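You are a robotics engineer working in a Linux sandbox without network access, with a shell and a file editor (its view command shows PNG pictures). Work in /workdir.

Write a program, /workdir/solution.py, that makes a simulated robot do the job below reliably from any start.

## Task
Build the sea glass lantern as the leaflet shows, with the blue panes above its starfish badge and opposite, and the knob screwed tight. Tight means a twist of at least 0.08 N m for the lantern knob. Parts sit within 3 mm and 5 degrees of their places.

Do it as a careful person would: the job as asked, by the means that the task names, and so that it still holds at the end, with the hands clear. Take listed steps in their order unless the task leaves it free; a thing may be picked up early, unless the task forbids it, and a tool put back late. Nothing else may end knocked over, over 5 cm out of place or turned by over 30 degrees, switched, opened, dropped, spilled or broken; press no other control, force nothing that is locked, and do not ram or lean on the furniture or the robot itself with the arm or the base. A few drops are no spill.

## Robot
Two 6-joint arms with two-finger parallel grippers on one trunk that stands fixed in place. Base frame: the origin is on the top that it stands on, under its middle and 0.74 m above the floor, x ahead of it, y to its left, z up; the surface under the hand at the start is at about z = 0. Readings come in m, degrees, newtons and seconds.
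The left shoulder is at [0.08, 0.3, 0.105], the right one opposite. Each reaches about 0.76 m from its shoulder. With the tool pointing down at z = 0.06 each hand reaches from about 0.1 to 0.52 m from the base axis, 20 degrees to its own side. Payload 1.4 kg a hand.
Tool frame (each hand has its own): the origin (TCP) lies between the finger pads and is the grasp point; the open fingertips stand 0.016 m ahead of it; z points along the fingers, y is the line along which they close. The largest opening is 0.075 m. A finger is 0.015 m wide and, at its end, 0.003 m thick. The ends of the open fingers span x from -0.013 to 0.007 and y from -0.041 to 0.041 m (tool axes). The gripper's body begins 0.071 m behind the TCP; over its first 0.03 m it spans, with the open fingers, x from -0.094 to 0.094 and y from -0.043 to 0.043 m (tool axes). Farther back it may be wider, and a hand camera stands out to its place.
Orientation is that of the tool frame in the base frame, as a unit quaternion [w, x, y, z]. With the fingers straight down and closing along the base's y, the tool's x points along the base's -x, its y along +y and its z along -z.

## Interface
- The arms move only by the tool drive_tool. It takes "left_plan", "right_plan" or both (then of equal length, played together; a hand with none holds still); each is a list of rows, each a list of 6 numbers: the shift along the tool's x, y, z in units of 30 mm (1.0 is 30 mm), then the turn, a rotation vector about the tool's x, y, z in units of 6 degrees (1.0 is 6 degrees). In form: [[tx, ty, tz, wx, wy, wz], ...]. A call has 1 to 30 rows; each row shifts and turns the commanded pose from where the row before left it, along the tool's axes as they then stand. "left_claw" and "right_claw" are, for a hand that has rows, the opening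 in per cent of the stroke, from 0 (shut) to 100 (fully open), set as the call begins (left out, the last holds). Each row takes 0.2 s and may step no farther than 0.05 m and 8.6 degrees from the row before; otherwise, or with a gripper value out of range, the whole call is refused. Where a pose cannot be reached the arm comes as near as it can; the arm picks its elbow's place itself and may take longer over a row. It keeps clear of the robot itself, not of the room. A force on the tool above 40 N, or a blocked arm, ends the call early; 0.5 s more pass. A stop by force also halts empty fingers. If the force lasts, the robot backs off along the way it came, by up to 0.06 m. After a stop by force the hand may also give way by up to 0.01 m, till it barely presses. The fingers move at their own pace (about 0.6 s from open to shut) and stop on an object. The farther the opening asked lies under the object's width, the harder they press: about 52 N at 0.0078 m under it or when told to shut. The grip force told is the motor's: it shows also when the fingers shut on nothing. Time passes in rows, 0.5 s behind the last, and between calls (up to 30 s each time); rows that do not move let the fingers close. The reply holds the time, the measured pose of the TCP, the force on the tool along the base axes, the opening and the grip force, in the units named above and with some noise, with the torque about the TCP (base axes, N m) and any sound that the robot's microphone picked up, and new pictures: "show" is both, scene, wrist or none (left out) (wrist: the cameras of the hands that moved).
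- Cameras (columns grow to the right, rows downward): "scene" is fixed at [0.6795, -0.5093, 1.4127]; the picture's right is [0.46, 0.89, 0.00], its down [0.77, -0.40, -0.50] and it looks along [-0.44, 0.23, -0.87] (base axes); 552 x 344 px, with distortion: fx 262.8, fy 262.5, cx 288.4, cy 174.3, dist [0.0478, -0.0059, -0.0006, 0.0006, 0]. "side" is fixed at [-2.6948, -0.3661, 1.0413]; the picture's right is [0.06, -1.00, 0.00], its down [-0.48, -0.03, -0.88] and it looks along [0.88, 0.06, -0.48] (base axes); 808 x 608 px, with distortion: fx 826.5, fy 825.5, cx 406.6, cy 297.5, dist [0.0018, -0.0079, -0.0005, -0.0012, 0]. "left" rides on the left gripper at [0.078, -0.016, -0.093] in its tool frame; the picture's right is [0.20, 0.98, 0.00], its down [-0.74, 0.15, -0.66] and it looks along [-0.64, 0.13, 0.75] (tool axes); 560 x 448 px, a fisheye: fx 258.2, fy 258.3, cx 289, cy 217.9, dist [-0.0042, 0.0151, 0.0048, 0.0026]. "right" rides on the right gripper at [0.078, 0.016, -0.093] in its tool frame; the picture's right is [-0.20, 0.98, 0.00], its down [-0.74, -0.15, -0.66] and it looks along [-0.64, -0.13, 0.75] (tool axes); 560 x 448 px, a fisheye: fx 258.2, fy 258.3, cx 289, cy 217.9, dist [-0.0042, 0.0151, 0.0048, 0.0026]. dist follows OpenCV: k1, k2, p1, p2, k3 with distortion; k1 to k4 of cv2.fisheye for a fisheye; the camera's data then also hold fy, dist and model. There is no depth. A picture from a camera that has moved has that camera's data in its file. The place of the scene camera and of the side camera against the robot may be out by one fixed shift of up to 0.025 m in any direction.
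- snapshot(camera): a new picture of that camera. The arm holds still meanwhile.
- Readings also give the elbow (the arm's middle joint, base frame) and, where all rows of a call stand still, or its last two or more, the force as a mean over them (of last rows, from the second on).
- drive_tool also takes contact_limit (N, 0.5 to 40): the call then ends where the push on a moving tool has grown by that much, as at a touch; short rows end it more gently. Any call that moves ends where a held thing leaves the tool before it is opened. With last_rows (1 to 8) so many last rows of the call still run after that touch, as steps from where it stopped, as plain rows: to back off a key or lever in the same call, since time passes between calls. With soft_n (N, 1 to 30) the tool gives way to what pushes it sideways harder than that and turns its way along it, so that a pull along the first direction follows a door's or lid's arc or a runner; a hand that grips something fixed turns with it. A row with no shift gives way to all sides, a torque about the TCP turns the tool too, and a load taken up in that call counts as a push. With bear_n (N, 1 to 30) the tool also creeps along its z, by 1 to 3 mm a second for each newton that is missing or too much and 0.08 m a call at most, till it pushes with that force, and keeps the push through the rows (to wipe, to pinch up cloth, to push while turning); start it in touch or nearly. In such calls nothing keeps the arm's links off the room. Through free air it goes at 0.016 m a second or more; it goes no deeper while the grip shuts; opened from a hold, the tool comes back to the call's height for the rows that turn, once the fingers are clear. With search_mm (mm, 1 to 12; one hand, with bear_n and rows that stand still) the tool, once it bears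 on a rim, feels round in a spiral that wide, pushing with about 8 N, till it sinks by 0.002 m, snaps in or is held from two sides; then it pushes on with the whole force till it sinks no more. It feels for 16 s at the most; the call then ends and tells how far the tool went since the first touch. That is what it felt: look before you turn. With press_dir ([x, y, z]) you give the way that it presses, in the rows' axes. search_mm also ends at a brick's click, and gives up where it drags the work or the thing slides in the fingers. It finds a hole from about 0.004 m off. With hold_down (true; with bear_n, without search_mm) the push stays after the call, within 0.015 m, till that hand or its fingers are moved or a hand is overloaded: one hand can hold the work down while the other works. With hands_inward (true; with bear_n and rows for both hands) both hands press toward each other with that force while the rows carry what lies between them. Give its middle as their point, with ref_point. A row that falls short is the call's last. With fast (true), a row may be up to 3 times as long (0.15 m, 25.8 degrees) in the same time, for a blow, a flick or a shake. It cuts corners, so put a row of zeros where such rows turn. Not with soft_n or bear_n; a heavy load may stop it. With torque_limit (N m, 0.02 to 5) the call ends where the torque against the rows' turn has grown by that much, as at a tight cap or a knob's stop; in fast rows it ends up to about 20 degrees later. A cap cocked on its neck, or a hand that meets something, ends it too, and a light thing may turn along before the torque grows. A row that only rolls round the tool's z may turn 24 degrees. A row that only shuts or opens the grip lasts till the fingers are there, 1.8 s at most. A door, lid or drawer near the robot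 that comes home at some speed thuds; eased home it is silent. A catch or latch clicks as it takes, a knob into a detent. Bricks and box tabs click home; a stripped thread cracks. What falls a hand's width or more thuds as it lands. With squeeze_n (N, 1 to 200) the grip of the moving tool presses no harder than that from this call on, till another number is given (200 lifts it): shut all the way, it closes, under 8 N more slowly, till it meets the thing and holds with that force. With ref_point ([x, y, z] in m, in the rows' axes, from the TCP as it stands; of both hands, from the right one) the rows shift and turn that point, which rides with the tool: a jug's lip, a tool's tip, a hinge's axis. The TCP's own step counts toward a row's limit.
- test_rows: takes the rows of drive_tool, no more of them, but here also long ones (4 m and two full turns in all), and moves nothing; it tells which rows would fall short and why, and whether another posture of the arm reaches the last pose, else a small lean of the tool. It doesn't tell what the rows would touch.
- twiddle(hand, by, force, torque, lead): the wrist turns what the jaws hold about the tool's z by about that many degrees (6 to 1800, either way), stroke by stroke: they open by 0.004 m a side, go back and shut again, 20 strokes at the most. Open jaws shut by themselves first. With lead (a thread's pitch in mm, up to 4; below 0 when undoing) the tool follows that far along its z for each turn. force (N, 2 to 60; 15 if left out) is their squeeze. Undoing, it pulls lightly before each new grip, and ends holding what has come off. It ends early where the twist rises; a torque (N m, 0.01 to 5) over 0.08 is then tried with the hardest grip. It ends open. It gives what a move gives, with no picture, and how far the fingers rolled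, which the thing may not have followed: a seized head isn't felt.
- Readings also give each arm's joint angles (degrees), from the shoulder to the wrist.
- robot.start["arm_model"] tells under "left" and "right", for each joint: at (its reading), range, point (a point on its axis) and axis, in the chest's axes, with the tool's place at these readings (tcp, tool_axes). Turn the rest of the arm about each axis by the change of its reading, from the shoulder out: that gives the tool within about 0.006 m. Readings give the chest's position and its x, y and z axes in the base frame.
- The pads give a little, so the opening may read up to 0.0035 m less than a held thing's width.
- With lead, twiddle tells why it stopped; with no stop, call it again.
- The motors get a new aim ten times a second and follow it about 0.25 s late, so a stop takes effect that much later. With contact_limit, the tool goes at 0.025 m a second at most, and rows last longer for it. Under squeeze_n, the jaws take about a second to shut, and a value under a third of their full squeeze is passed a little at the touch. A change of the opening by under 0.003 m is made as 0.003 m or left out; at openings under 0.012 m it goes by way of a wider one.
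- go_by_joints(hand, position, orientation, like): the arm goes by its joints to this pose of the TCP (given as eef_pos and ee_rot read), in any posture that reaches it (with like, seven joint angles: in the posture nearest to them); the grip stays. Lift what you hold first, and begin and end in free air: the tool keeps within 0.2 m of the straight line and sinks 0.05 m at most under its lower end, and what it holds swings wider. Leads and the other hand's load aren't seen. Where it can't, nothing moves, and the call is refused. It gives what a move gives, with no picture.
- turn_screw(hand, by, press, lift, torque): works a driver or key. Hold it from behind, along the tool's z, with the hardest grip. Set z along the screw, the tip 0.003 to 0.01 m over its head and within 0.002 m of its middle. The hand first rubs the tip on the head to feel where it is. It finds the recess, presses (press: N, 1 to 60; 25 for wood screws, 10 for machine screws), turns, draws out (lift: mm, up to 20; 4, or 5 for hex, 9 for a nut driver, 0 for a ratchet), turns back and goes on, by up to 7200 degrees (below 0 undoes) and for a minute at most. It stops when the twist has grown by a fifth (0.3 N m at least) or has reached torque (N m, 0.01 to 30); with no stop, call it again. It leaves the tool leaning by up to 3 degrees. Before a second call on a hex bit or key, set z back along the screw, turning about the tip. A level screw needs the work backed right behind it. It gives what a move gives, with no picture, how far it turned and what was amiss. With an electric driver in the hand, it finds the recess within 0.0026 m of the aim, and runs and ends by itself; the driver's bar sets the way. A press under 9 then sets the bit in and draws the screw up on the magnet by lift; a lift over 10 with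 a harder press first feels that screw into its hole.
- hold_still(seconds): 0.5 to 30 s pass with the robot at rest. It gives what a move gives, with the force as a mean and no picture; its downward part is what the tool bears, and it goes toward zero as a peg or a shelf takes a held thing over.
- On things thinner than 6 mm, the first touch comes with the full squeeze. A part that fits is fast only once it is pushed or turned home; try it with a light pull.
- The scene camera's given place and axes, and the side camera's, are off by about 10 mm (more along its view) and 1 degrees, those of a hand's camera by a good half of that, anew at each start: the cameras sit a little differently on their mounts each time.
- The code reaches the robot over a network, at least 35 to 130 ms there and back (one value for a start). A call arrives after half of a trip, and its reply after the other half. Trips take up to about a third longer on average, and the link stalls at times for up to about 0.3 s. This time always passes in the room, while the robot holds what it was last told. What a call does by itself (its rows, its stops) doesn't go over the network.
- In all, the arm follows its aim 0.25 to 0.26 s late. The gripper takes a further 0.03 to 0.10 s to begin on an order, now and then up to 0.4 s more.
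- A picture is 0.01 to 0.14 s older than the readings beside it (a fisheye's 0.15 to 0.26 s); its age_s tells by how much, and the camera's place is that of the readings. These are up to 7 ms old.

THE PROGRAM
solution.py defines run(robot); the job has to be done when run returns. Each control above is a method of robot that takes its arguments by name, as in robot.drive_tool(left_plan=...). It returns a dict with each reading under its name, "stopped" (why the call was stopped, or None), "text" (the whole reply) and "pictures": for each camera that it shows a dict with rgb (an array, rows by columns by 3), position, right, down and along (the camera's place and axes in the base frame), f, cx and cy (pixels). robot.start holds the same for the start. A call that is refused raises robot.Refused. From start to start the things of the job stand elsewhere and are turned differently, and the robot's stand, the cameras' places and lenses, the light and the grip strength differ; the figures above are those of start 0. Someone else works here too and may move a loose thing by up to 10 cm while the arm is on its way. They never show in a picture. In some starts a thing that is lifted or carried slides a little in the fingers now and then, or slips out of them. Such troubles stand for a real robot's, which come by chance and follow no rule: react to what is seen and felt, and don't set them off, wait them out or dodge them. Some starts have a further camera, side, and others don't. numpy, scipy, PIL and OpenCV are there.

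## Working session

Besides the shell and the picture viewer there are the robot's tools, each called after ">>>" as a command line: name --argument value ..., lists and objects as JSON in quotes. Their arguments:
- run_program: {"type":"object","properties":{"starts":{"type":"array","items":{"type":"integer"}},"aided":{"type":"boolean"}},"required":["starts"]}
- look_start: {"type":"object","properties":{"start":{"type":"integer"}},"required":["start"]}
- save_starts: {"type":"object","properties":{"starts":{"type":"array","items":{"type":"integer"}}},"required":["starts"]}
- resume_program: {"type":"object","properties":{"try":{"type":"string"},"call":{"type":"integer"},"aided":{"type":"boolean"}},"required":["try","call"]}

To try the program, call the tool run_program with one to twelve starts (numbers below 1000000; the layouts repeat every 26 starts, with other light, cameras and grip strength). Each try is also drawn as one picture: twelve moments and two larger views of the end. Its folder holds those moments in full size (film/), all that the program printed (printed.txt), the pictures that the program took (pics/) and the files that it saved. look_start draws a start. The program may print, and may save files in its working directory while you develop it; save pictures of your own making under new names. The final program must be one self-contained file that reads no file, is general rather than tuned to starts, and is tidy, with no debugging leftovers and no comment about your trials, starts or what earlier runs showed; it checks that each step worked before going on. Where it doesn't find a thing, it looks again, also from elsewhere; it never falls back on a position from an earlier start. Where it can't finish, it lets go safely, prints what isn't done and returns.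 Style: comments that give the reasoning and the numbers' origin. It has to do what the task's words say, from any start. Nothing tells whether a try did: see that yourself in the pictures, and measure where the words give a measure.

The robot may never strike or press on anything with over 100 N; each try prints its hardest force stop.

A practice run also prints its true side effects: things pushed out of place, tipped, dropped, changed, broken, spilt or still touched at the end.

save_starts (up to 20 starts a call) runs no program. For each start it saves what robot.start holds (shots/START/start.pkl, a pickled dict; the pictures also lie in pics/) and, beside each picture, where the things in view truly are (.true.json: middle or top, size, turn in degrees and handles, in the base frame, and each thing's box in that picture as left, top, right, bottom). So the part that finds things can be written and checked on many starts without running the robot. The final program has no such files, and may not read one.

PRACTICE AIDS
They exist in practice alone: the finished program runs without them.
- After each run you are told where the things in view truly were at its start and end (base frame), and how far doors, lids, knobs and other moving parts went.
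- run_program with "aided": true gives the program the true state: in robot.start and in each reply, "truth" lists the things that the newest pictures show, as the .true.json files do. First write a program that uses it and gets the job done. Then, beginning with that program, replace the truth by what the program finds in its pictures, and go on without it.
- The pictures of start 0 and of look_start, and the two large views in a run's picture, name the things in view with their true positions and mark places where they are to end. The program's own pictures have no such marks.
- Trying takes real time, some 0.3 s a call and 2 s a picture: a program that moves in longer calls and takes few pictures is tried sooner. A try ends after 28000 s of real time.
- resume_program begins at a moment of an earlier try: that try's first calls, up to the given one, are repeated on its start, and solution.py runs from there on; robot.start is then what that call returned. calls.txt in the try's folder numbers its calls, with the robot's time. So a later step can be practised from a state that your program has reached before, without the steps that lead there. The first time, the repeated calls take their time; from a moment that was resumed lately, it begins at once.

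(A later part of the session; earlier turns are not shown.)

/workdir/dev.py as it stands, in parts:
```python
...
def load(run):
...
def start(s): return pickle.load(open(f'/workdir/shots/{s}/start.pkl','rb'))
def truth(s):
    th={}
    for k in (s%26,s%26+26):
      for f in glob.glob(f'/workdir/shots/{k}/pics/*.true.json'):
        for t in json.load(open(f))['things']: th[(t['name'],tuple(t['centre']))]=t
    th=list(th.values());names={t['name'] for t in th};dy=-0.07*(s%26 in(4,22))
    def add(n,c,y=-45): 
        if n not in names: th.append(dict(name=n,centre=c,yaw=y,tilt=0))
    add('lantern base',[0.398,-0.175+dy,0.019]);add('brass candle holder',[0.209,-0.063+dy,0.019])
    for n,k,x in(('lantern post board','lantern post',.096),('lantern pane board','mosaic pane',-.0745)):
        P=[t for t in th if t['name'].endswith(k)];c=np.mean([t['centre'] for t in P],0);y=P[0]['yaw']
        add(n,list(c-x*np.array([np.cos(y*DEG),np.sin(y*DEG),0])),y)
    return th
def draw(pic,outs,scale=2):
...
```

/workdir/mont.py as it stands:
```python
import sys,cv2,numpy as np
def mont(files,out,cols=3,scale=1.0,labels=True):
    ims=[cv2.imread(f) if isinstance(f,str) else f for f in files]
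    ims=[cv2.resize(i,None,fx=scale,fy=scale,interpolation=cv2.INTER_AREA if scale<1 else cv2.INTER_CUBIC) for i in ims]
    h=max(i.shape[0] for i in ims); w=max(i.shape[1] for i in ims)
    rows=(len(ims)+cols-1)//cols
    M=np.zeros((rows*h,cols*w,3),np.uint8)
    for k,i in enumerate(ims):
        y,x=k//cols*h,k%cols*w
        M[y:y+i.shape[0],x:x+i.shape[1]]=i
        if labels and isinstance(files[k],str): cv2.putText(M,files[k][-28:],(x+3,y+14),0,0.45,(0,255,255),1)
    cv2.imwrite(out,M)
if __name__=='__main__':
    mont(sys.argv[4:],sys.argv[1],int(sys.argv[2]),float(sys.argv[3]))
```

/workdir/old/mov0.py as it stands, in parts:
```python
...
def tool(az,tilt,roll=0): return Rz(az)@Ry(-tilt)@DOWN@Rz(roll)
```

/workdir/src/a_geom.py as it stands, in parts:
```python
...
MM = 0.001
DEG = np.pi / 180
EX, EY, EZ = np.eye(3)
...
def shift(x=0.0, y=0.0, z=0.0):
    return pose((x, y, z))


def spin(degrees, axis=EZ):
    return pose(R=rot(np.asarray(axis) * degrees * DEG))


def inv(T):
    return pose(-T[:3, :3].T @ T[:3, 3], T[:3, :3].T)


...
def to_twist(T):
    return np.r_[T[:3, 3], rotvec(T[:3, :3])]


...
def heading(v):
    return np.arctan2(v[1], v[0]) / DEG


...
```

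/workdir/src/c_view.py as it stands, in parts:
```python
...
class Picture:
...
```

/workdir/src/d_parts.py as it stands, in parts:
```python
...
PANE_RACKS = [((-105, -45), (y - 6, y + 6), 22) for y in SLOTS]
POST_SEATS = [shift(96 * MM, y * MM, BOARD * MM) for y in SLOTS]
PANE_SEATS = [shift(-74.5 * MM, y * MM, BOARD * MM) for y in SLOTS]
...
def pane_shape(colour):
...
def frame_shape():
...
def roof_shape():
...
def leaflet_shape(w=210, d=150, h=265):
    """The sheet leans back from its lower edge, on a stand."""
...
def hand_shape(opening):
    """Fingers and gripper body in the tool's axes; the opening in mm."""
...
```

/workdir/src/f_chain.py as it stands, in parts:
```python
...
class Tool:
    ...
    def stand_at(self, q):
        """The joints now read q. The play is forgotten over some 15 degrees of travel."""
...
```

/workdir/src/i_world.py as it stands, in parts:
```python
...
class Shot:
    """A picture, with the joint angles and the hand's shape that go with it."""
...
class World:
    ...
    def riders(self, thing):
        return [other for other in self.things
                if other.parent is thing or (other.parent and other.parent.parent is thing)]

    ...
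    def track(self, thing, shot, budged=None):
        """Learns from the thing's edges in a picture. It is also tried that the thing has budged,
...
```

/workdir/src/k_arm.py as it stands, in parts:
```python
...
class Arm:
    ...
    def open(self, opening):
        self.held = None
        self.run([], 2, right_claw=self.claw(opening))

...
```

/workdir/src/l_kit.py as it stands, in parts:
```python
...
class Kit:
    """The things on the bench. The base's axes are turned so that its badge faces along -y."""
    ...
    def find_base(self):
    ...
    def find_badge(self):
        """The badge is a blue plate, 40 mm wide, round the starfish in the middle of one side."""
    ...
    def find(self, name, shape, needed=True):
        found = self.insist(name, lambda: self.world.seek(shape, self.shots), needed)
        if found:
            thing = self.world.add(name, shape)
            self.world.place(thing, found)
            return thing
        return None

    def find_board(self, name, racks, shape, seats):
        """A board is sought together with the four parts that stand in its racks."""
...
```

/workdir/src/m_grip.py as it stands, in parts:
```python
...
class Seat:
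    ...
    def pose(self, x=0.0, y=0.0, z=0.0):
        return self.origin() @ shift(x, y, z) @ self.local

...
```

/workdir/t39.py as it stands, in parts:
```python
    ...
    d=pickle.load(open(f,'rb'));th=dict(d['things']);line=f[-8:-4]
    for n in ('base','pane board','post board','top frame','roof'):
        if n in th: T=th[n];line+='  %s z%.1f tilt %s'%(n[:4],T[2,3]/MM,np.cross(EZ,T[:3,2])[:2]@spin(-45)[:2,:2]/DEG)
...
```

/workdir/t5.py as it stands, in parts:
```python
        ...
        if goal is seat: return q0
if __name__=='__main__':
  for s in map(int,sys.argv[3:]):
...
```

View /workdir/v/m.png

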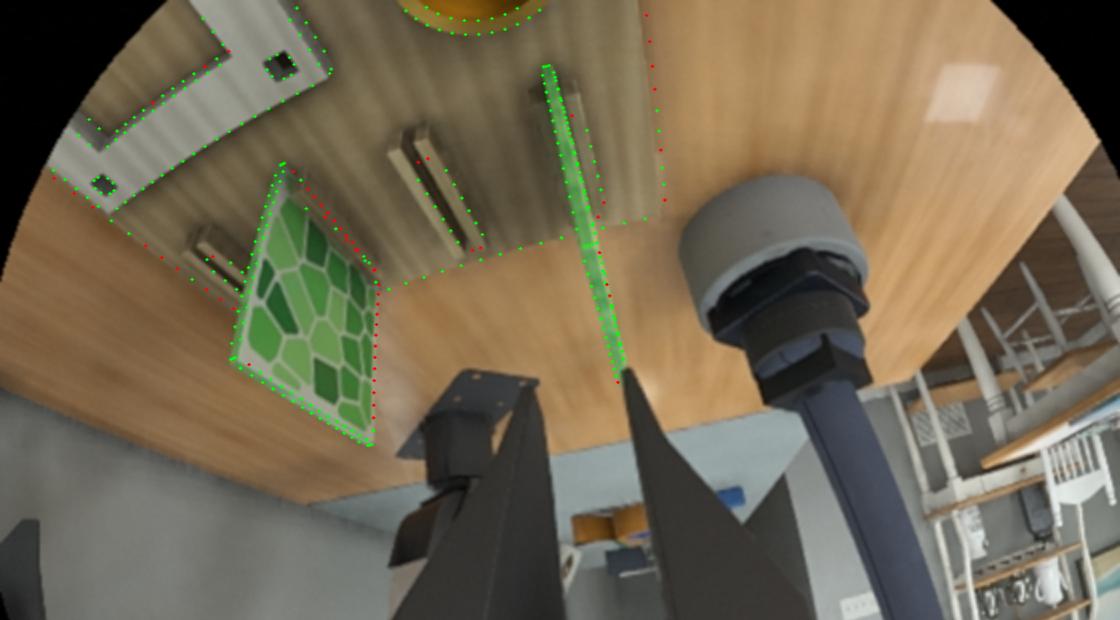

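```bash
cd /workdir && cat > t40.py <<'E'
from dev import *
np.set_printoptions(precision=1)
R=[]
for run in sys.argv[2:]:
    d=pickle.load(open(f'{run}/L{int(sys.argv[1]):03d}.pkl','rb'));th=d['things'];b=dict(th)['pane board']
    r=[to_twist(shift(z=-.047)@inv(b@S)@T@shift(z=.047))/np.repeat([MM,DEG],3) for S,T in zip(PANE_SEATS,[T for n,T in th if n.endswith('pane')])]
    R.append(r)
R=np.array(R);print('mean');print(R.mean(0));print('sd');print(R.std(0))
E
python t40.py 7 runs/025_start*; python t40.py 7 runs/027_start*; python - <<'E'
from dev import *
print([ (t['name'],t.get('size')) for t in truth(2) if 'pane' in t['name'] or 'board' in t['name']])
E
python zp.py 027_start2 2>&1 | head -3; cat zp.py
```

```text
mean
[[-1.6  1.3  0.  -1.2 -1.1 -0.2]
 [-1.5  1.2  0.  -1.  -1.  -0.1]
 [ 0.1  0.5  0.1 -0.3 -0.5 -0.2]
 [ 0.5 -0.5 -0.1  0.4  0.  -0. ]]
sd
[[2.  2.3 0.1 2.2 1.9 0.7]
 [2.6 1.7 0.1 1.5 1.8 0.7]
 [0.8 0.6 0.1 0.7 0.6 0.7]
 [1.3 0.7 0.2 0.6 1.  0.3]]
mean
[[-0.6  0.4  0.1 -0.4 -0.1  0.1]
 [-0.3  0.6  0.1 -0.5 -0.1  0.1]
 [ 0.4  0.2  0.  -0.1 -0.   0.1]
 [ 0.4 -0.2 -0.1  0.2  0.  -0. ]]
sd
[[1.2 0.7 0.1 0.7 0.2 0.1]
 [1.2 0.7 0.1 0.6 0.2 0.1]
 [0.5 0.3 0.1 0.3 0.1 0.1]
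 [0.5 0.5 0.1 0.5 0.1 0.1]]
[('blue mosaic pane', [0.085, 0.004, 0.094]), ('green mosaic pane', [0.085, 0.004, 0.094]), ('green mosaic pane', [0.085, 0.004, 0.094]), ('blue mosaic pane', [0.085, 0.004, 0.094]), ('lantern post board', [0.26, 0.24, 0.024]), ('lantern pane board', [0.26, 0.24, 0.022])]
Traceback (most recent call last):
  File "/workdir/zp.py", line 3, in <module>
    run=sys.argv[1];x0,y0,x1,y1,S=map(int,sys.argv[2:7]);ims=[]
"""zp.py run x0 y0 x1 y1 scale k..: raw crop + held pane's (red) and posts' (cyan) believed edges"""
from dev import *
run=sys.argv[1];x0,y0,x1,y1,S=map(int,sys.argv[2:7]);ims=[]
for k in map(int,sys.argv[7:]):
    d=pickle.load(open(f'runs/{run}/L{k:03d}.pkl','rb'));pic=Picture(d['data']);back=inv(d['camera'])
    raw=cv2.resize(pic.rgb[y0:y1,x0:x1,::-1].astype('u1'),None,fx=S,fy=S,interpolation=cv2.INTER_CUBIC);im=raw.copy()
    P=min([T for n,T in d['things'] if n.endswith('pane')],key=lambda T:np.linalg.norm((back@T)[:3,3]+(back@T)[:3,2]*.09))
    for sh,T,col in [(pane_shape('green'),P,(0,0,255))]+[(post_shape(),T,(255,255,0)) for n,T in d['things'] if n=='post']:
        o=Outline(pic,sh,back@T,[])
        for p in o.pixels: cv2.circle(im,tuple(((p-(x0,y0)+0.5)*S*16-8).astype(int)),24,col,-1,cv2.LINE_AA,4)
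    ims+=[raw,im]
mont(ims,'v/m.png',len(ims),1)
```

```bash
cd /workdir && cat > t41.py <<'E'
"""offline boot from a run's survey pictures"""
from dev import *
np.set_printoptions(precision=1)
debug=lambda *a:None
def debug_wide(*a): pass
class FakeArm: pass
def shot_of(run,k):
    d=pickle.load(open(f'runs/{run}/L{k:03d}.pkl','rb'))
    return Shot(Picture(d['data']),d['q'],hand_shape(round(d['opening']/MM,1)))
def boot(run,upto='pane'):
    s=int(run.split('start')[1]);w=World(start(s));k=Kit.__new__(Kit);k.world=w;k.surveys=[];k.racks={}
    k.shots=[shot_of(run,i) for i in range(1,7)]
    for sh in k.shots: w.tool.stand_at(sh.q)
    k.base=k.find_base();k.find_badge();k.find('leaflet',leaflet_shape(),False)
    k.roof=k.find('roof',roof_shape());k.frame=k.find('top frame',frame_shape())
    return w,k
def report(w,k,name):
    b=k.racks[name];T=b.pose();seats=PANE_SEATS if name=='pane' else POST_SEATS
    print(name,'board',T[:3,3]/MM,'yaw %.1f tilt'%heading(T[:3,0]),np.cross(EZ,T[:3,2])[:2]@spin(-45)[:2,:2]/DEG,'base z %.1f'%(k.base.pose()[2,3]/MM))
    for S,p in zip(seats,w.riders(b)): print('     ',to_twist(shift(z=-.047)@inv(S)@p.local@shift(z=.047))/np.repeat([MM,DEG],3))
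if __name__=='__main__':
    w,k=boot(sys.argv[1]);track=w.track;ims={}
    def spy(thing,shot,budged=None):
        track(thing,shot,budged);f=thing.fit;i=k.shots.index(shot)
        if f.seen>8: print('   shot',i,thing.name,'seen %.0f match %.2f step'%(f.seen,f.match),f.step/np.repeat([MM,DEG],3))
        ims.setdefault(i,[]).append(f)
    w.track=spy
    k.find_board('pane',PANE_RACKS,pane_shape('glass'),PANE_SEATS);report(w,k,'pane')
    out=[]
    for i in list(ims)[:2]:
        P=np.vstack([f.outline.pixels for f in ims[i][1:] if hasattr(f,'outline')]);x0,y0=(P.mean(0)-(110,90)).clip(0).astype(int)
        out.append(cv2.resize(draw(k.shots[i].picture,ims[i],4)[4*y0:4*y0+720,4*x0:4*x0+880],(880,720)))
    cv2.imwrite('v/m.png',np.hstack(out))
E
python t41.py 027_start2
```

```text
  seed [ 0.4 -0.2 -0. ] tilt 1 colour 0.36 match 0.92 worth 4.65
  seed [ 0.5 -0.1 -0. ] tilt 2 colour 0.15 match 0.31 worth 0.00
  seed [ 0.4 -0.1  0. ] tilt 1 colour 0.15 match 0.31 worth 0.00
  seed [ 0.5 -0.2  0. ] tilt 0 colour 0.15 match 0.38 worth 0.18
  seed [ 0.6 -0.  -0. ] tilt 1 colour 0.14 match 0.31 worth 0.00
  seed [ 0.4 -0.2  0. ] tilt 1 colour 0.14 match 0.42 worth 0.24
  seed [ 0.6 -0.1  0. ] tilt 1 colour 0.39 match 0.99 worth 4.83
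  seed [ 0.6 -0.2  0. ] tilt 0 colour 0.28 match 0.65 worth 1.50
  seed [0.8 0.2 0. ] tilt 1 colour 0.27 match 0.67 worth 1.01
  seed [ 0.5 -0.   0. ] tilt 1 colour 0.25 match 0.69 worth 1.45
  seed [0.7 0.3 0. ] tilt 3 colour 0.24 match 0.53 worth 0.45
  seed [ 0.7  0.3 -0. ] tilt 1 colour 0.23 match 0.68 worth 0.99
  seed [ 0.6 -0.3  0. ] tilt 1 colour 0.33 match 0.91 worth 7.23
  seed [ 0.6 -0.2 -0. ] tilt 0 colour 0.17 match 0.42 worth 0.60
  seed [ 0.6 -0.3 -0. ] tilt 4 colour 0.15 match 0.38 worth 0.35
  seed [ 0.5 -0.2  0. ] tilt 2 colour 0.11 match 0.37 worth 0.28
  seed [ 0.3 -0.   0. ] tilt 2 colour 0.37 match 0.96 worth 7.89
  seed [-0.  0.  0.] tilt 2 colour 0.11 match 0.19 worth 0.00
  seed [0.3 0.1 0. ] tilt 1 colour 0.11 match 0.31 worth 0.06
  seed [ 0.3 -0.1  0. ] tilt 3 colour 0.11 match 0.50 worth 0.56
  seed [0.5 0.3 0. ] tilt 3 colour 0.10 match 0.31 worth 0.00
  seed [0.5 0.3 0. ] tilt 1 colour 0.08 match 0.31 worth 0.07
  seed [ 0.3  0.  -0. ] tilt 1 colour 0.29 match 0.85 worth 4.89
  seed [ 0.2 -0.1  0. ] tilt 1 colour 0.15 match 0.38 worth 0.28
  seed [ 0.6 -0.3 -0. ] tilt 2 colour 0.12 match 0.42 worth 0.56
  seed [ 0.2  0.1 -0. ] tilt 0 colour 0.12 match 0.57 worth 0.93
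  seed [ 0.6 -0.4  0. ] tilt 1 colour 0.12 match 0.35 worth 0.33
  seed [0.3 0.1 0. ] tilt 1 colour 0.10 match 0.45 worth 0.48
   shot 1 pane board seen 51 match 0.64 step [ -1.3 -10.2  20.1  -1.7  -1.2   1. ]
   shot 1 pane seen 17 match 0.62 step [ 3.1  2.3  0.9 -0.4  0.5  0.4]
   shot 1 pane seen 20 match 0.75 step [-0.1  0.  -0.3  0.1 -0.2 -0.1]
   shot 1 pane seen 22 match 0.62 step [-0.  -0.  -0.2 -0.   0.  -0. ]
   shot 1 pane seen 28 match 0.53 step [ 3.   1.7 -0.1 -0.3  0.1 -1. ]
   shot 2 pane board seen 31 match 0.58 step [ 4.1 -0.6 -1.6 -0.3 -0.3  0.1]
   shot 2 pane seen 30 match 0.59 step [ 1.8 -0.9 -1.4  0.3 -0.1  0.3]
   shot 2 pane seen 19 match 0.46 step [ 0.1 -0.1 -0.3  0.1 -0.   0.1]
   shot 2 pane seen 21 match 0.53 step [-0.1  0.  -0.3  0.1 -0.2  0.1]
   shot 3 pane board seen 13 match 0.77 step [-0.3 -2.5 -1.5 -0.4 -0.   0. ]
   shot 3 pane seen 29 match 0.99 step [ 2.8  1.9 -1.7 -0.2 -0.1 -0.2]
   shot 3 pane seen 29 match 1.00 step [ 0.5  0.   0.3 -0.   0.1 -0. ]
   shot 4 pane board seen 13 match 0.97 step [ 1.3 -0.9 -0.9 -0.1 -0.1  0. ]
   shot 0 pane board seen 12 match 0.99 step [ 1.4  0.  -0.6 -0.  -0.1  0. ]
pane board [256.7  -5.1   0.4] yaw -46.9 tilt [-0.2 -0.1] base z -0.6
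      [-1.1  0.6  0.1 -0.4 -0.2  0.2]
      [-1.2  0.3  0.1 -0.1 -0.2  0.1]
      [ 0.8  0.  -0.   0.  -0.1  0.1]
      [ 0.3  0.1  0.  -0.   0.   0. ]
```

View /workdir/v/m.png

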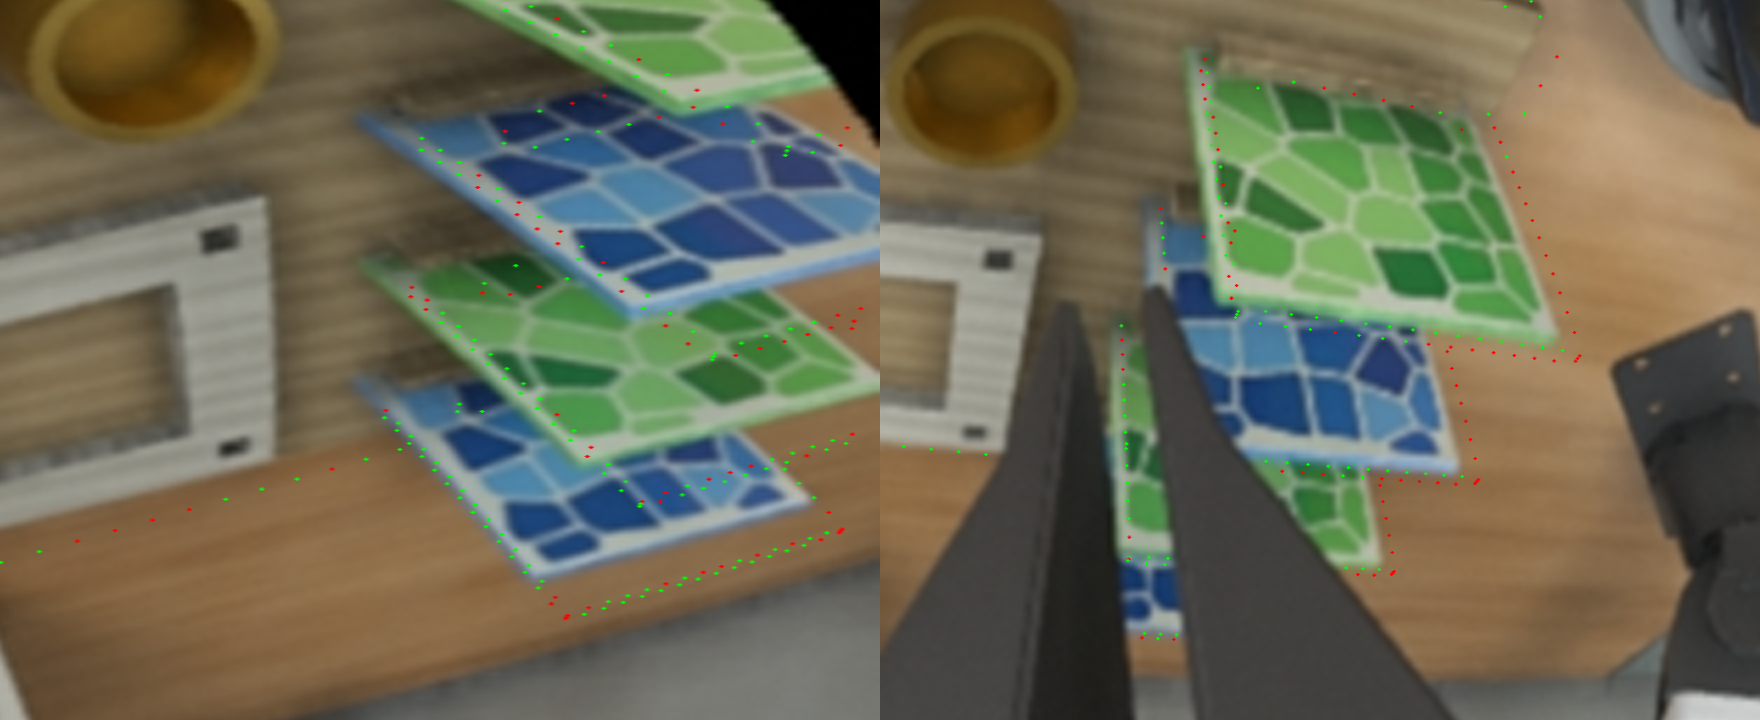

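```bash
cd /workdir && wc -l src/*.py && cat src/i_world.py
```

```text
    94 src/a_geom.py
   176 src/b_shape.py
    89 src/c_view.py
   189 src/d_parts.py
    90 src/e_belief.py
   130 src/f_chain.py
   112 src/g_fit.py
   175 src/h_search.py
   259 src/i_world.py
   205 src/j_plan.py
   174 src/k_arm.py
   161 src/l_kit.py
   123 src/m_grip.py
   199 src/n_move.py
   358 src/o_job.py
    79 src/z_debug.py
  2613 total


# ----------------------------------------------------------------------------------------------
# The world as the right hand's camera shows it. The fixed cameras are too far off to help: a
# pixel of theirs is 3 to 5 mm, and the fits have 0.2 mm of play.
# ----------------------------------------------------------------------------------------------

def camera_pose(data):
    axes = np.transpose([data["right"], data["down"], data["along"]])
    return pose(data["position"], Rotation.from_matrix(axes).as_matrix())


def slack(thing, shift_mm, turn_deg):
    """The covariance of a shift, and of a turn about the thing's middle."""
    A = adjoint(shift(*thing.shape.middle))
    return A @ spread(shift_mm, turn_deg) @ A.T


def sliding(thing, shift_mm, turn_deg):
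    """The same for a thing that stays flat on the table."""
    return slack(thing, np.array([shift_mm, shift_mm, 0]), np.array([0, 0, turn_deg]))


def in_pads(thing, shift_mm, turn_deg):
    """The covariance of a held thing's shift and turn, given in the hand's axes at the pads."""
    A = adjoint(inv(thing.local) @ shift(z=6 * MM))
    return A @ spread(shift_mm, turn_deg) @ A.T


class Shot:
    """A picture, with the joint angles and the hand's shape that go with it."""

    def __init__(self, picture, q, hand):
        self.picture, self.q, self.hand = picture, q, hand


class World:
    def __init__(self, start):
        self.belief = Belief()
        self.chain = Chain(start, "right")
        self.tool = Tool(self.belief, self.chain, self.chain.read(start))
        data = start["pictures"]["right"]
        mount = inv(reading_pose(start, "right")) @ camera_pose(data)
        self.camera = Thing(self.belief, "camera", None, self.tool, mount,
                            spread(np.array([3.5, 5, 5]), 0.45))
        self.hand = Thing(self.belief, "hand", None, self.tool, cov=spread(0.1, 0.3))
        self.things = []
        self.floors = []                # (thing, half sizes, height) of tops that things stand on
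        self.white = (1.03, 1.0, 0.92)  # warm room light, till the base's top tells better
        self.note(start)
        # The fingers show in every picture, and tell how the camera sits on its mount.
        self.track(self.hand, self.shot(start))

    def note(self, reply):
        self.tool.stand_at(self.chain.read(reply))
        self.hand.shape = hand_shape(round(reply["right_grip_width"] / MM, 1))

    def shot(self, reply):
        return Shot(Picture(reply["pictures"]["right"]), self.tool.q, self.hand.shape)

    def add(self, name, shape, *where):
        self.things.append(Thing(self.belief, name, shape, *where))
        return self.things[-1]

    def riders(self, thing):
        return [other for other in self.things
                if other.parent is thing or (other.parent and other.parent.parent is thing)]

    def carriers(self, thing):
        """The base or the board on which a thing rides, in a list that may be empty."""
        while thing is not None and thing.shape.loose:
            thing = thing.parent
        return [] if thing is None else [thing]

    def jostle(self, thing):
        """The base and the boards slide under a push of a few newtons on what they carry."""
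        for carrier in self.carriers(thing):
            carrier.loosen(sliding(carrier, 0.8, 0.6))

    def lose(self, thing):
        """Takes a thing off the map till it is found again."""
        thing.hand_over(None)
        if thing in self.things:
            self.things.remove(thing)

    # Following things that are known.

    def standing(self, back, shot, but):
        """The shapes that may hide the things in `but`, with their poses in the camera's axes."""
        hand = inv(self.camera.local) @ self.hand.local
        return [(shot.hand, hand)] * (self.hand not in but) + [
            (thing.shape, hand @ thing.local if thing.parent is self.hand else back @ thing.pose())
            for thing in self.things if thing not in but]

    def track(self, thing, shot, budged=None):
        """Learns from the thing's edges in a picture. It is also tried that the thing has budged,
        by about this covariance or far more; that is believed only if it fits clearly better."""
        T, H = self.belief.relation(self.camera, thing)
        cov = H @ self.belief.cov @ H.T
        others = self.standing(inv(self.camera.pose()), shot, [thing])
        fit, leeway = Fit(shot.picture, thing.shape, T, cov, others), 0
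        if fit.seen < 8 or not thing.shape.loose and fit.lever() < 2:
            budged = None       # too little shows to tell
        for scale in () if budged is None else (1, 6):
            wide = Fit(shot.picture, thing.shape, T, cov + scale * budged, others)
            debug_wide(thing, fit, wide, scale)
            if wide.match > max(0.7, fit.match) and wide.score > 1.05 * fit.score + 4:
                fit, leeway = wide, scale * budged
            if fit.match > 0.75:
                break
        thing.loosen(leeway)
        if fit.seen > 8 and fit.match > 0.55:
            fit.teach(self.belief, H)
        thing.fit = fit

    def observe(self, shot, doubted=()):
        """Follows all things, the best known first, as they pin down the camera for the rest.
        A held thing can only slide along the pads, and turn between them."""
        def doubt(thing):
            H = self.belief.relation(self.camera, thing)[1]
            return thing in last, np.trace((H @ self.belief.cov @ H.T)[3:, 3:]) * thing.shape.rough

        last = [member for thing in doubted for member in (thing, *self.riders(thing))]
        for thing in sorted(self.things, key=doubt):
            budged = None
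            if thing.parent is self.hand:
                budged = in_pads(thing, (3, 0.1, 3), (0.2, 5, 0.2))
            elif thing in doubted:
                budged = slack(thing, 4, 5) if thing.shape.loose else sliding(thing, 4, 3)
            self.track(thing, shot, budged)

    def replay(self, things, shots):
        """Follows these things through earlier pictures."""
        now = self.tool.q
        for shot in shots:
            self.tool.stand_at(shot.q)
            for thing in things:
                self.track(thing, shot)
        self.tool.stand_at(now)

    # Finding things.

    def floor(self, points):
        """The height of the table, board or base under each point."""
        height = np.zeros(len(points))
        for thing, half, top in self.floors:
            inside = (np.abs(apply(inv(thing.pose()), points)[:, :2]) < half).all(1)
            height[inside] = top
        return height

    def view(self, shot, sought, lowest=BOARD):
        """Known things are masked out, but for the tops up to a height (mm)."""
        flat = [thing for thing, _, top in self.floors if top <= lowest * MM]
        tool = self.tool.pose_at(shot.q)
        covers = [(thing.shape, tool @ thing.local if thing.parent is self.hand else thing.pose())
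                  for thing in self.things if thing not in sought + flat]
        return View(shot.picture, tool @ self.camera.local, self.white, covers + [(shot.hand, tool)])

    def leaning(self, shape, T, sought):
        """Whether a thing at this pose lies across a step or against another thing."""
        corners = apply(T, shape.corners)
        around = np.vstack([corners + 3 * MM * np.array([x, y, 0]) for x, y in CORNERS])
        if not shape.loose:
            return False
        return np.ptp(self.floor(around)) > 0 or any(
            thing.shape.distance(apply(inv(thing.pose()), corners + (0, 0, 2 * MM))).min() < 0
            for thing in self.things if thing not in sought and thing.shape.loose)

    def doubt(self, shape, T, sought, shift_mm):
        """The covariance of a pose that a search has given."""
        A = adjoint(inv(T) @ shift(*apply(T, shape.middle)))
        turn = np.clip(0.25 / shape.radius, 2, 10)
        tilt = turn if self.leaning(shape, T, sought) else 2
        return A @ spread(shift_mm, np.array([tilt, tilt, turn])) @ A.T

    def seek(self, shape, shots, sought=(), near=None, guesses=(), least=0.55):
        """The pose at which the pictures show the shape, anywhere within the arm's reach or near
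        a point, and the pictures in the order of how well they show it; None if they don't.
        `sought` are the known things that the shape stands for."""
        sought, step = list(sought), grid_step(shape)
        if near is None:
            x, y = np.meshgrid(np.arange(-0.1, 0.72, step), np.arange(-0.5, 0.6, step))
        else:
            x, y = np.meshgrid(*[np.arange(-0.13, 0.13, step)] * 2)
        grid = np.stack([x, y, 0 * x], 2) + (self.chain.points[0] if near is None else near)
        grid[..., 2] = shape.loose * self.floor(grid.reshape(-1, 3)).reshape(x.shape)

        def aslant(poses):
            return [min(20, 0.7 / shape.radius) if self.leaning(shape, T, sought) else 1.5
                    for T in poses]

        # A part that was known may have fallen on the base, which looks much like some parts.
        searches = [(BOARD, least), (DECK, 0.75)][:2 if sought and shape.loose else 1]
        best, found = 1.0, None
        for lowest, needed in searches:
            views = [self.view(shot, sought, lowest) for shot in shots]
            for seed, score in search(views, shape, grid, aslant, guesses):
                cov = self.doubt(shape, seed, sought, 3 + shape.radius / (40 * MM))
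                fits = [Fit(shot.picture, shape, view.back @ seed, cov,
                            self.standing(view.back, shot, sought))
                        for shot, view in zip(shots, views)]
                seen = np.array([fit.seen / np.linalg.norm(fit.pose[:3, 3]) for fit in fits])
                shown = seen * [fit.match for fit in fits]
                match = shown.sum() / (seen.sum() + 1e-9)
                # Some 40 per cent of the edge points find a step by chance.
                worth = score * match * sum(max(fit.score - 0.6 * fit.seen, 0) for fit in fits) ** 0.5
                debug("  seed", seed[:3, 3].round(3), "tilt %.0f colour %.2f match %.2f worth %.2f" % (angle_between(seed[:3, 2], EZ), score, match, worth))
                if match > needed and worth > best:
                    best, found = worth, (seed, [shots[k] for k in np.argsort(-shown)])
        return found

    def settle(self, thing):
        """A thing that lies wholly on one top, nearly as it would rest there, does rest there."""
        T, shape = thing.pose(), thing.shape
        tilt = angle_between(T[:3, 2], EZ)
        rest = min(shape.tilts, key=lambda rest: abs(rest - tilt))
        if abs(tilt - rest) > 12 or self.leaning(shape, T, [thing]):
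            return
        middle = apply(T, shape.middle)
        turn = spin(rest - tilt, unit(np.cross(EZ, T[:3, 2])))
        level = shift(*middle) @ turn @ shift(*-middle) @ T
        level[2, 3] -= apply(level, shape.corners)[:, 2].min()
        level[2, 3] += self.floor(middle[None])[0] if shape.loose else 0
        if abs(level[2, 3] - T[2, 3]) < 8 * MM + 0.2 * shape.radius:
            A = adjoint(inv(level) @ shift(*apply(level, shape.middle)))
            if rest % 180:      # on its side it may still roll, and its shape is known less well
                cov = A @ spread(np.array([500, 500, 0.6]), np.array([2, 2, 200])) @ A.T \
                    + spread(0, np.array([0, 0, 200 * (shape.period == 0)]))
            else:
                cov = A @ spread(np.array([500, 500, 0.2]), np.array([0.1, 0.1, 200])) @ A.T
            thing.confine(None, level, cov)

    def place(self, thing, found, riders=()):
        """Puts a thing where it was found, and refines that with the pictures that show it."""
        T, shots = found
        if thing not in self.things:
            self.things.append(thing)
        thing.put(None, T, self.doubt(thing.shape, T, [thing], 4 + thing.shape.radius / (8 * MM)))
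        self.replay([thing, *riders], shots[:1])
        if not thing.shape.loose:
            self.settle(thing)
        self.replay([thing, *riders], shots[1:])

    def samples(self, thing, points, normal, shots):
        """The pixels at points of one of the thing's faces, in the pictures that show that face,
        and how well they agree with each colour."""
        rgb, colours = [], []
        for shot in shots:
            view = self.view(shot, [thing])
            T = view.back @ thing.pose()
            X = apply(T, points)
            seen = -unit(X) @ T[:3, :3] @ normal > 0.2
            for shape, place in self.standing(view.back, shot, [thing]):
                seen &= ~shape.hides(inv(place)[:3, 3], apply(inv(place), X), 2 * MM)
            pixels = shot.picture.project(X[seen])
            pixels = pixels[shot.picture.at(shot.picture.valid, pixels) > 0]
            rgb.append(shot.picture.at(shot.picture.rgb, pixels))
            colours.append(shot.picture.at(view.colours, pixels))
        return np.vstack(rgb), dict(zip(COLOURS, np.vstack(colours).T))
```

```bash
cd /workdir && cat src/l_kit.py && cat t41.py
```

```text
# ----------------------------------------------------------------------------------------------
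# Finding the kit.
# ----------------------------------------------------------------------------------------------

# Stances (azimuth, reach, height, tilt, roll) from which the camera sees all that the arm can
# reach. They lie high over the tallest part, so they are safe before anything has been seen.
SURVEY = [(-15, 0.22, 0.18, 12, 0), (25, 0.24, 0.18, 12, 0), (65, 0.22, 0.18, 12, 0),
          (45, 0.33, 0.21, 28, 20), (15, 0.33, 0.21, 28, 0), (-10, 0.38, 0.21, 28, -20)]
SECOND_SURVEY = [(-45, 0.28, 0.2, 22, 0), (0, 0.3, 0.2, 22, 25), (35, 0.17, 0.17, 5, 0),
                 (85, 0.2, 0.18, 12, 0), (65, 0.33, 0.21, 28, 0), (-25, 0.42, 0.22, 35, 0)]


class Kit:
    """The things on the bench. The base's axes are turned so that its badge faces along -y."""

    def __init__(self, world, arm):
        self.world, self.arm = world, arm
        self.surveys, self.racks = [SURVEY, SECOND_SURVEY], {}
        # Up first, then round.
        rise = arm.planner.stance(arm.tool.q[0], 0.26, 0.185, 15, 0)
        arm.follow(arm.planner.solve(rise[None])[0], rest=0, right_claw=arm.claw(8 * MM))
        self.shots = self.survey(self.surveys.pop(0))
        self.base = self.insist("base", self.find_base)
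        self.insist("starfish badge", self.find_badge)
        self.find("leaflet", leaflet_shape(), needed=False)
        # Large things first: once known, they are masked out in the search for the others.
        self.roof = self.find("roof", roof_shape())
        self.frame = self.find("top frame", frame_shape())
        self.panes = self.find_board("pane", PANE_RACKS, pane_shape("glass"), PANE_SEATS)
        self.posts = self.find_board("post", POST_RACKS, post_shape(), POST_SEATS)
        self.holder = self.find("candle holder", holder_shape())
        self.candle = self.find("candle", candle_shape())
        self.knob = self.find("knob", knob_shape())
        for thing in (self.roof, self.frame, self.holder, self.candle, self.knob):
            world.settle(thing)
        self.sort_panes()

    def visit(self, postures, *doubted):
        """Pictures from each of these postures that the arm finds a way to."""
        shots = []
        for q in postures:
            with suppress(Trouble):
                self.arm.travel(q, rest=3, show="wrist")
                shots.append(self.arm.look(*doubted))
        return shots

    def survey(self, stances):
        arm, planner = self.arm, self.arm.planner
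        q = planner.solve(np.array([planner.stance(*stance) for stance in stances]))[0]
        return self.visit(q[planner.clearance(q, arm.opening, planner.obstacles(), arm.load) > 20 * MM])

    def inspect(self, thing):
        return self.visit(self.arm.planner.vantages(thing, self.arm.opening, self.arm.load), thing)

    def insist(self, name, attempt, needed=True):
        """What the attempt finds in the pictures so far, or else in more from elsewhere."""
        while True:
            found = attempt()
            if found or (not self.surveys and not needed):
                return found
            if not self.surveys:
                raise Trouble(f"the {name} is not to be seen")
            self.shots += self.survey(self.surveys.pop(0))

    def find_base(self):
        # Till the base has shown how the arm errs, the pictures are too far apart to be joined.
        world, shape = self.world, base_shape()
        for shot in self.shots[1:] + self.shots[:1]:
            found = world.seek(shape, [shot], least=0.8)
            if found:
                base = world.add("base", shape)
                order = sorted(self.shots, key=lambda other: np.abs(other.q - shot.q).sum())
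                world.place(base, (found[0], order))
                world.floors.append((base, (68 * MM, 68 * MM), DECK * MM))
                spots = MM * np.array([(x, y, DECK) for x in (-55, -35, 0, 35, 55) for y in (-36, 36)])
                white = np.median(world.samples(base, spots, EZ, self.shots)[0], 0)
                world.white = white / white[1]
                return base
        return None

    def find_badge(self):
        """The badge is a blue plate, 40 mm wide, round the starfish in the middle of one side."""
        spots = MM * np.array([(x, -68, z) for x in (-15, -11, 11, 15) for z in (19, 23, 27)])
        for turn in (spin(90 * k) for k in range(4)):
            blue = self.world.samples(self.base, apply(turn, spots), -turn[:3, 1], self.shots)[1]["blue"]
            if blue.sum() > 0.4 * (len(blue) + 5):
                self.base.turn(turn)
                return True
        return False

    def find(self, name, shape, needed=True):
        found = self.insist(name, lambda: self.world.seek(shape, self.shots), needed)
        if found:
            thing = self.world.add(name, shape)
            self.world.place(thing, found)
            return thing
        return None

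    def find_board(self, name, racks, shape, seats):
        """A board is sought together with the four parts that stand in its racks."""
        world = self.world
        found = self.insist(name + " board",
                            lambda: world.seek(board_shape(racks, shape, seats), self.shots))
        board = world.add(name + " board", board_shape(racks))
        # They stand on the board itself, so their height and their lean are known closely.
        play = spread(np.array([0.8, 0.3, 0.15]), np.array([0.4, 0.15, 0.3]))
        parts = [world.add(name, shape, board, seat, play) for seat in seats]
        world.place(board, found, parts)
        world.floors.append((board, (130 * MM, 120 * MM), BOARD * MM))
        self.racks[name] = board
        return parts

    def sort_panes(self):
        spots = MM * np.array([(x, 0, z) for x in range(-32, 33, 8) for z in range(30, 88, 8)])
        blueness = []
        for pane in self.panes:
            faces = [self.world.samples(pane, spots, side * EY, self.shots)[1] for side in (-1, 1)]
            blue, green = (sum(face[colour].sum() for face in faces) for colour in ("blue", "green"))
            blueness.append((blue + 1) / (blue + green + 2))
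        debug("blueness", np.round(blueness, 2))
        for rank, k in enumerate(np.argsort(blueness)):
            colour = "green" if rank < 2 else "blue"
            self.panes[k].name, self.panes[k].shape = colour + " pane", pane_shape(colour)

    def refind(self, thing, guesses=()):
        """Looks closely at where a thing was, and then all round, for where it is now. What rides
        on it is sought with it."""
        world = self.world
        riders, before = world.riders(thing), thing.pose()
        shape = thing.shape
        if riders:
            shape = Shape(period=360)
            for member in (thing, *riders):
                shape.include(member.shape, inv(before) @ member.pose())
            shape.finish()
        least = 0.5 if riders else 0.7 if thing is self.base else 0.55     # joints hide edges
        for stances in (SURVEY, SECOND_SURVEY, None):
            shots = self.inspect(thing)
            if shots and not thing.shape.loose and thing.fit.match > 0.75:
                return
            found = shots and world.seek(shape, shots, [thing, *riders],
                                         apply(thing.pose(), shape.middle),
                                         [thing.pose(), *guesses], least)
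            if found:
                break
            if stances is None:
                raise Trouble(f"the {thing.name} is not to be seen")
            shots = self.survey(stances)
            found = shots and world.seek(shape, shots, [thing, *riders], least=least)
            if found:
                thing.put(None, found[0], slack(thing, 4, 5))
        T, shots = found
        # Of the turns at which it looks the same, the one nearest to how it stood.
        T = max(T @ turns_of(thing.shape), key=lambda turned: turned[:3, 0] @ before[:3, 0])
        moved = np.linalg.norm(apply(T, shape.middle) - apply(before, shape.middle))
        debug("refind", thing.name, "moved %.1f" % (moved / MM), "tilt %.0f" % angle_between(T[:3, 2], EZ))
        if shape.loose and not riders or moved > 8 * MM:
            world.place(thing, (T, shots), riders)
            world.settle(thing)
"""offline boot from a run's survey pictures"""
from dev import *
np.set_printoptions(precision=1)
debug=lambda *a:None
def debug_wide(*a): pass
class FakeArm: pass
def shot_of(run,k):
    d=pickle.load(open(f'runs/{run}/L{k:03d}.pkl','rb'))
    return Shot(Picture(d['data']),d['q'],hand_shape(round(d['opening']/MM,1)))
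def boot(run,upto='pane'):
    s=int(run.split('start')[1]);w=World(start(s));k=Kit.__new__(Kit);k.world=w;k.surveys=[];k.racks={}
    k.shots=[shot_of(run,i) for i in range(1,7)]
    for sh in k.shots: w.tool.stand_at(sh.q)
    k.base=k.find_base();k.find_badge();k.find('leaflet',leaflet_shape(),False)
    k.roof=k.find('roof',roof_shape());k.frame=k.find('top frame',frame_shape())
    return w,k
def report(w,k,name):
    b=k.racks[name];T=b.pose();seats=PANE_SEATS if name=='pane' else POST_SEATS
    print(name,'board',T[:3,3]/MM,'yaw %.1f tilt'%heading(T[:3,0]),np.cross(EZ,T[:3,2])[:2]@spin(-45)[:2,:2]/DEG,'base z %.1f'%(k.base.pose()[2,3]/MM))
    for S,p in zip(seats,w.riders(b)): print('     ',to_twist(shift(z=-.047)@inv(S)@p.local@shift(z=.047))/np.repeat([MM,DEG],3))
if __name__=='__main__':
    w,k=boot(sys.argv[1]);track=w.track;ims={}
    def spy(thing,shot,budged=None):
        track(thing,shot,budged);f=thing.fit;i=k.shots.index(shot)
        if f.seen>8: print('   shot',i,thing.name,'seen %.0f match %.2f step'%(f.seen,f.match),f.step/np.repeat([MM,DEG],3))
        ims.setdefault(i,[]).append(f)
    w.track=spy
    k.find_board('pane',PANE_RACKS,pane_shape('glass'),PANE_SEATS);report(w,k,'pane')
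    out=[]
    for i in list(ims)[:2]:
        P=np.vstack([f.outline.pixels for f in ims[i][1:] if hasattr(f,'outline')]);x0,y0=(P.mean(0)-(110,90)).clip(0).astype(int)
        out.append(cv2.resize(draw(k.shots[i].picture,ims[i],4)[4*y0:4*y0+720,4*x0:4*x0+880],(880,720)))
    cv2.imwrite('v/m.png',np.hstack(out))
```

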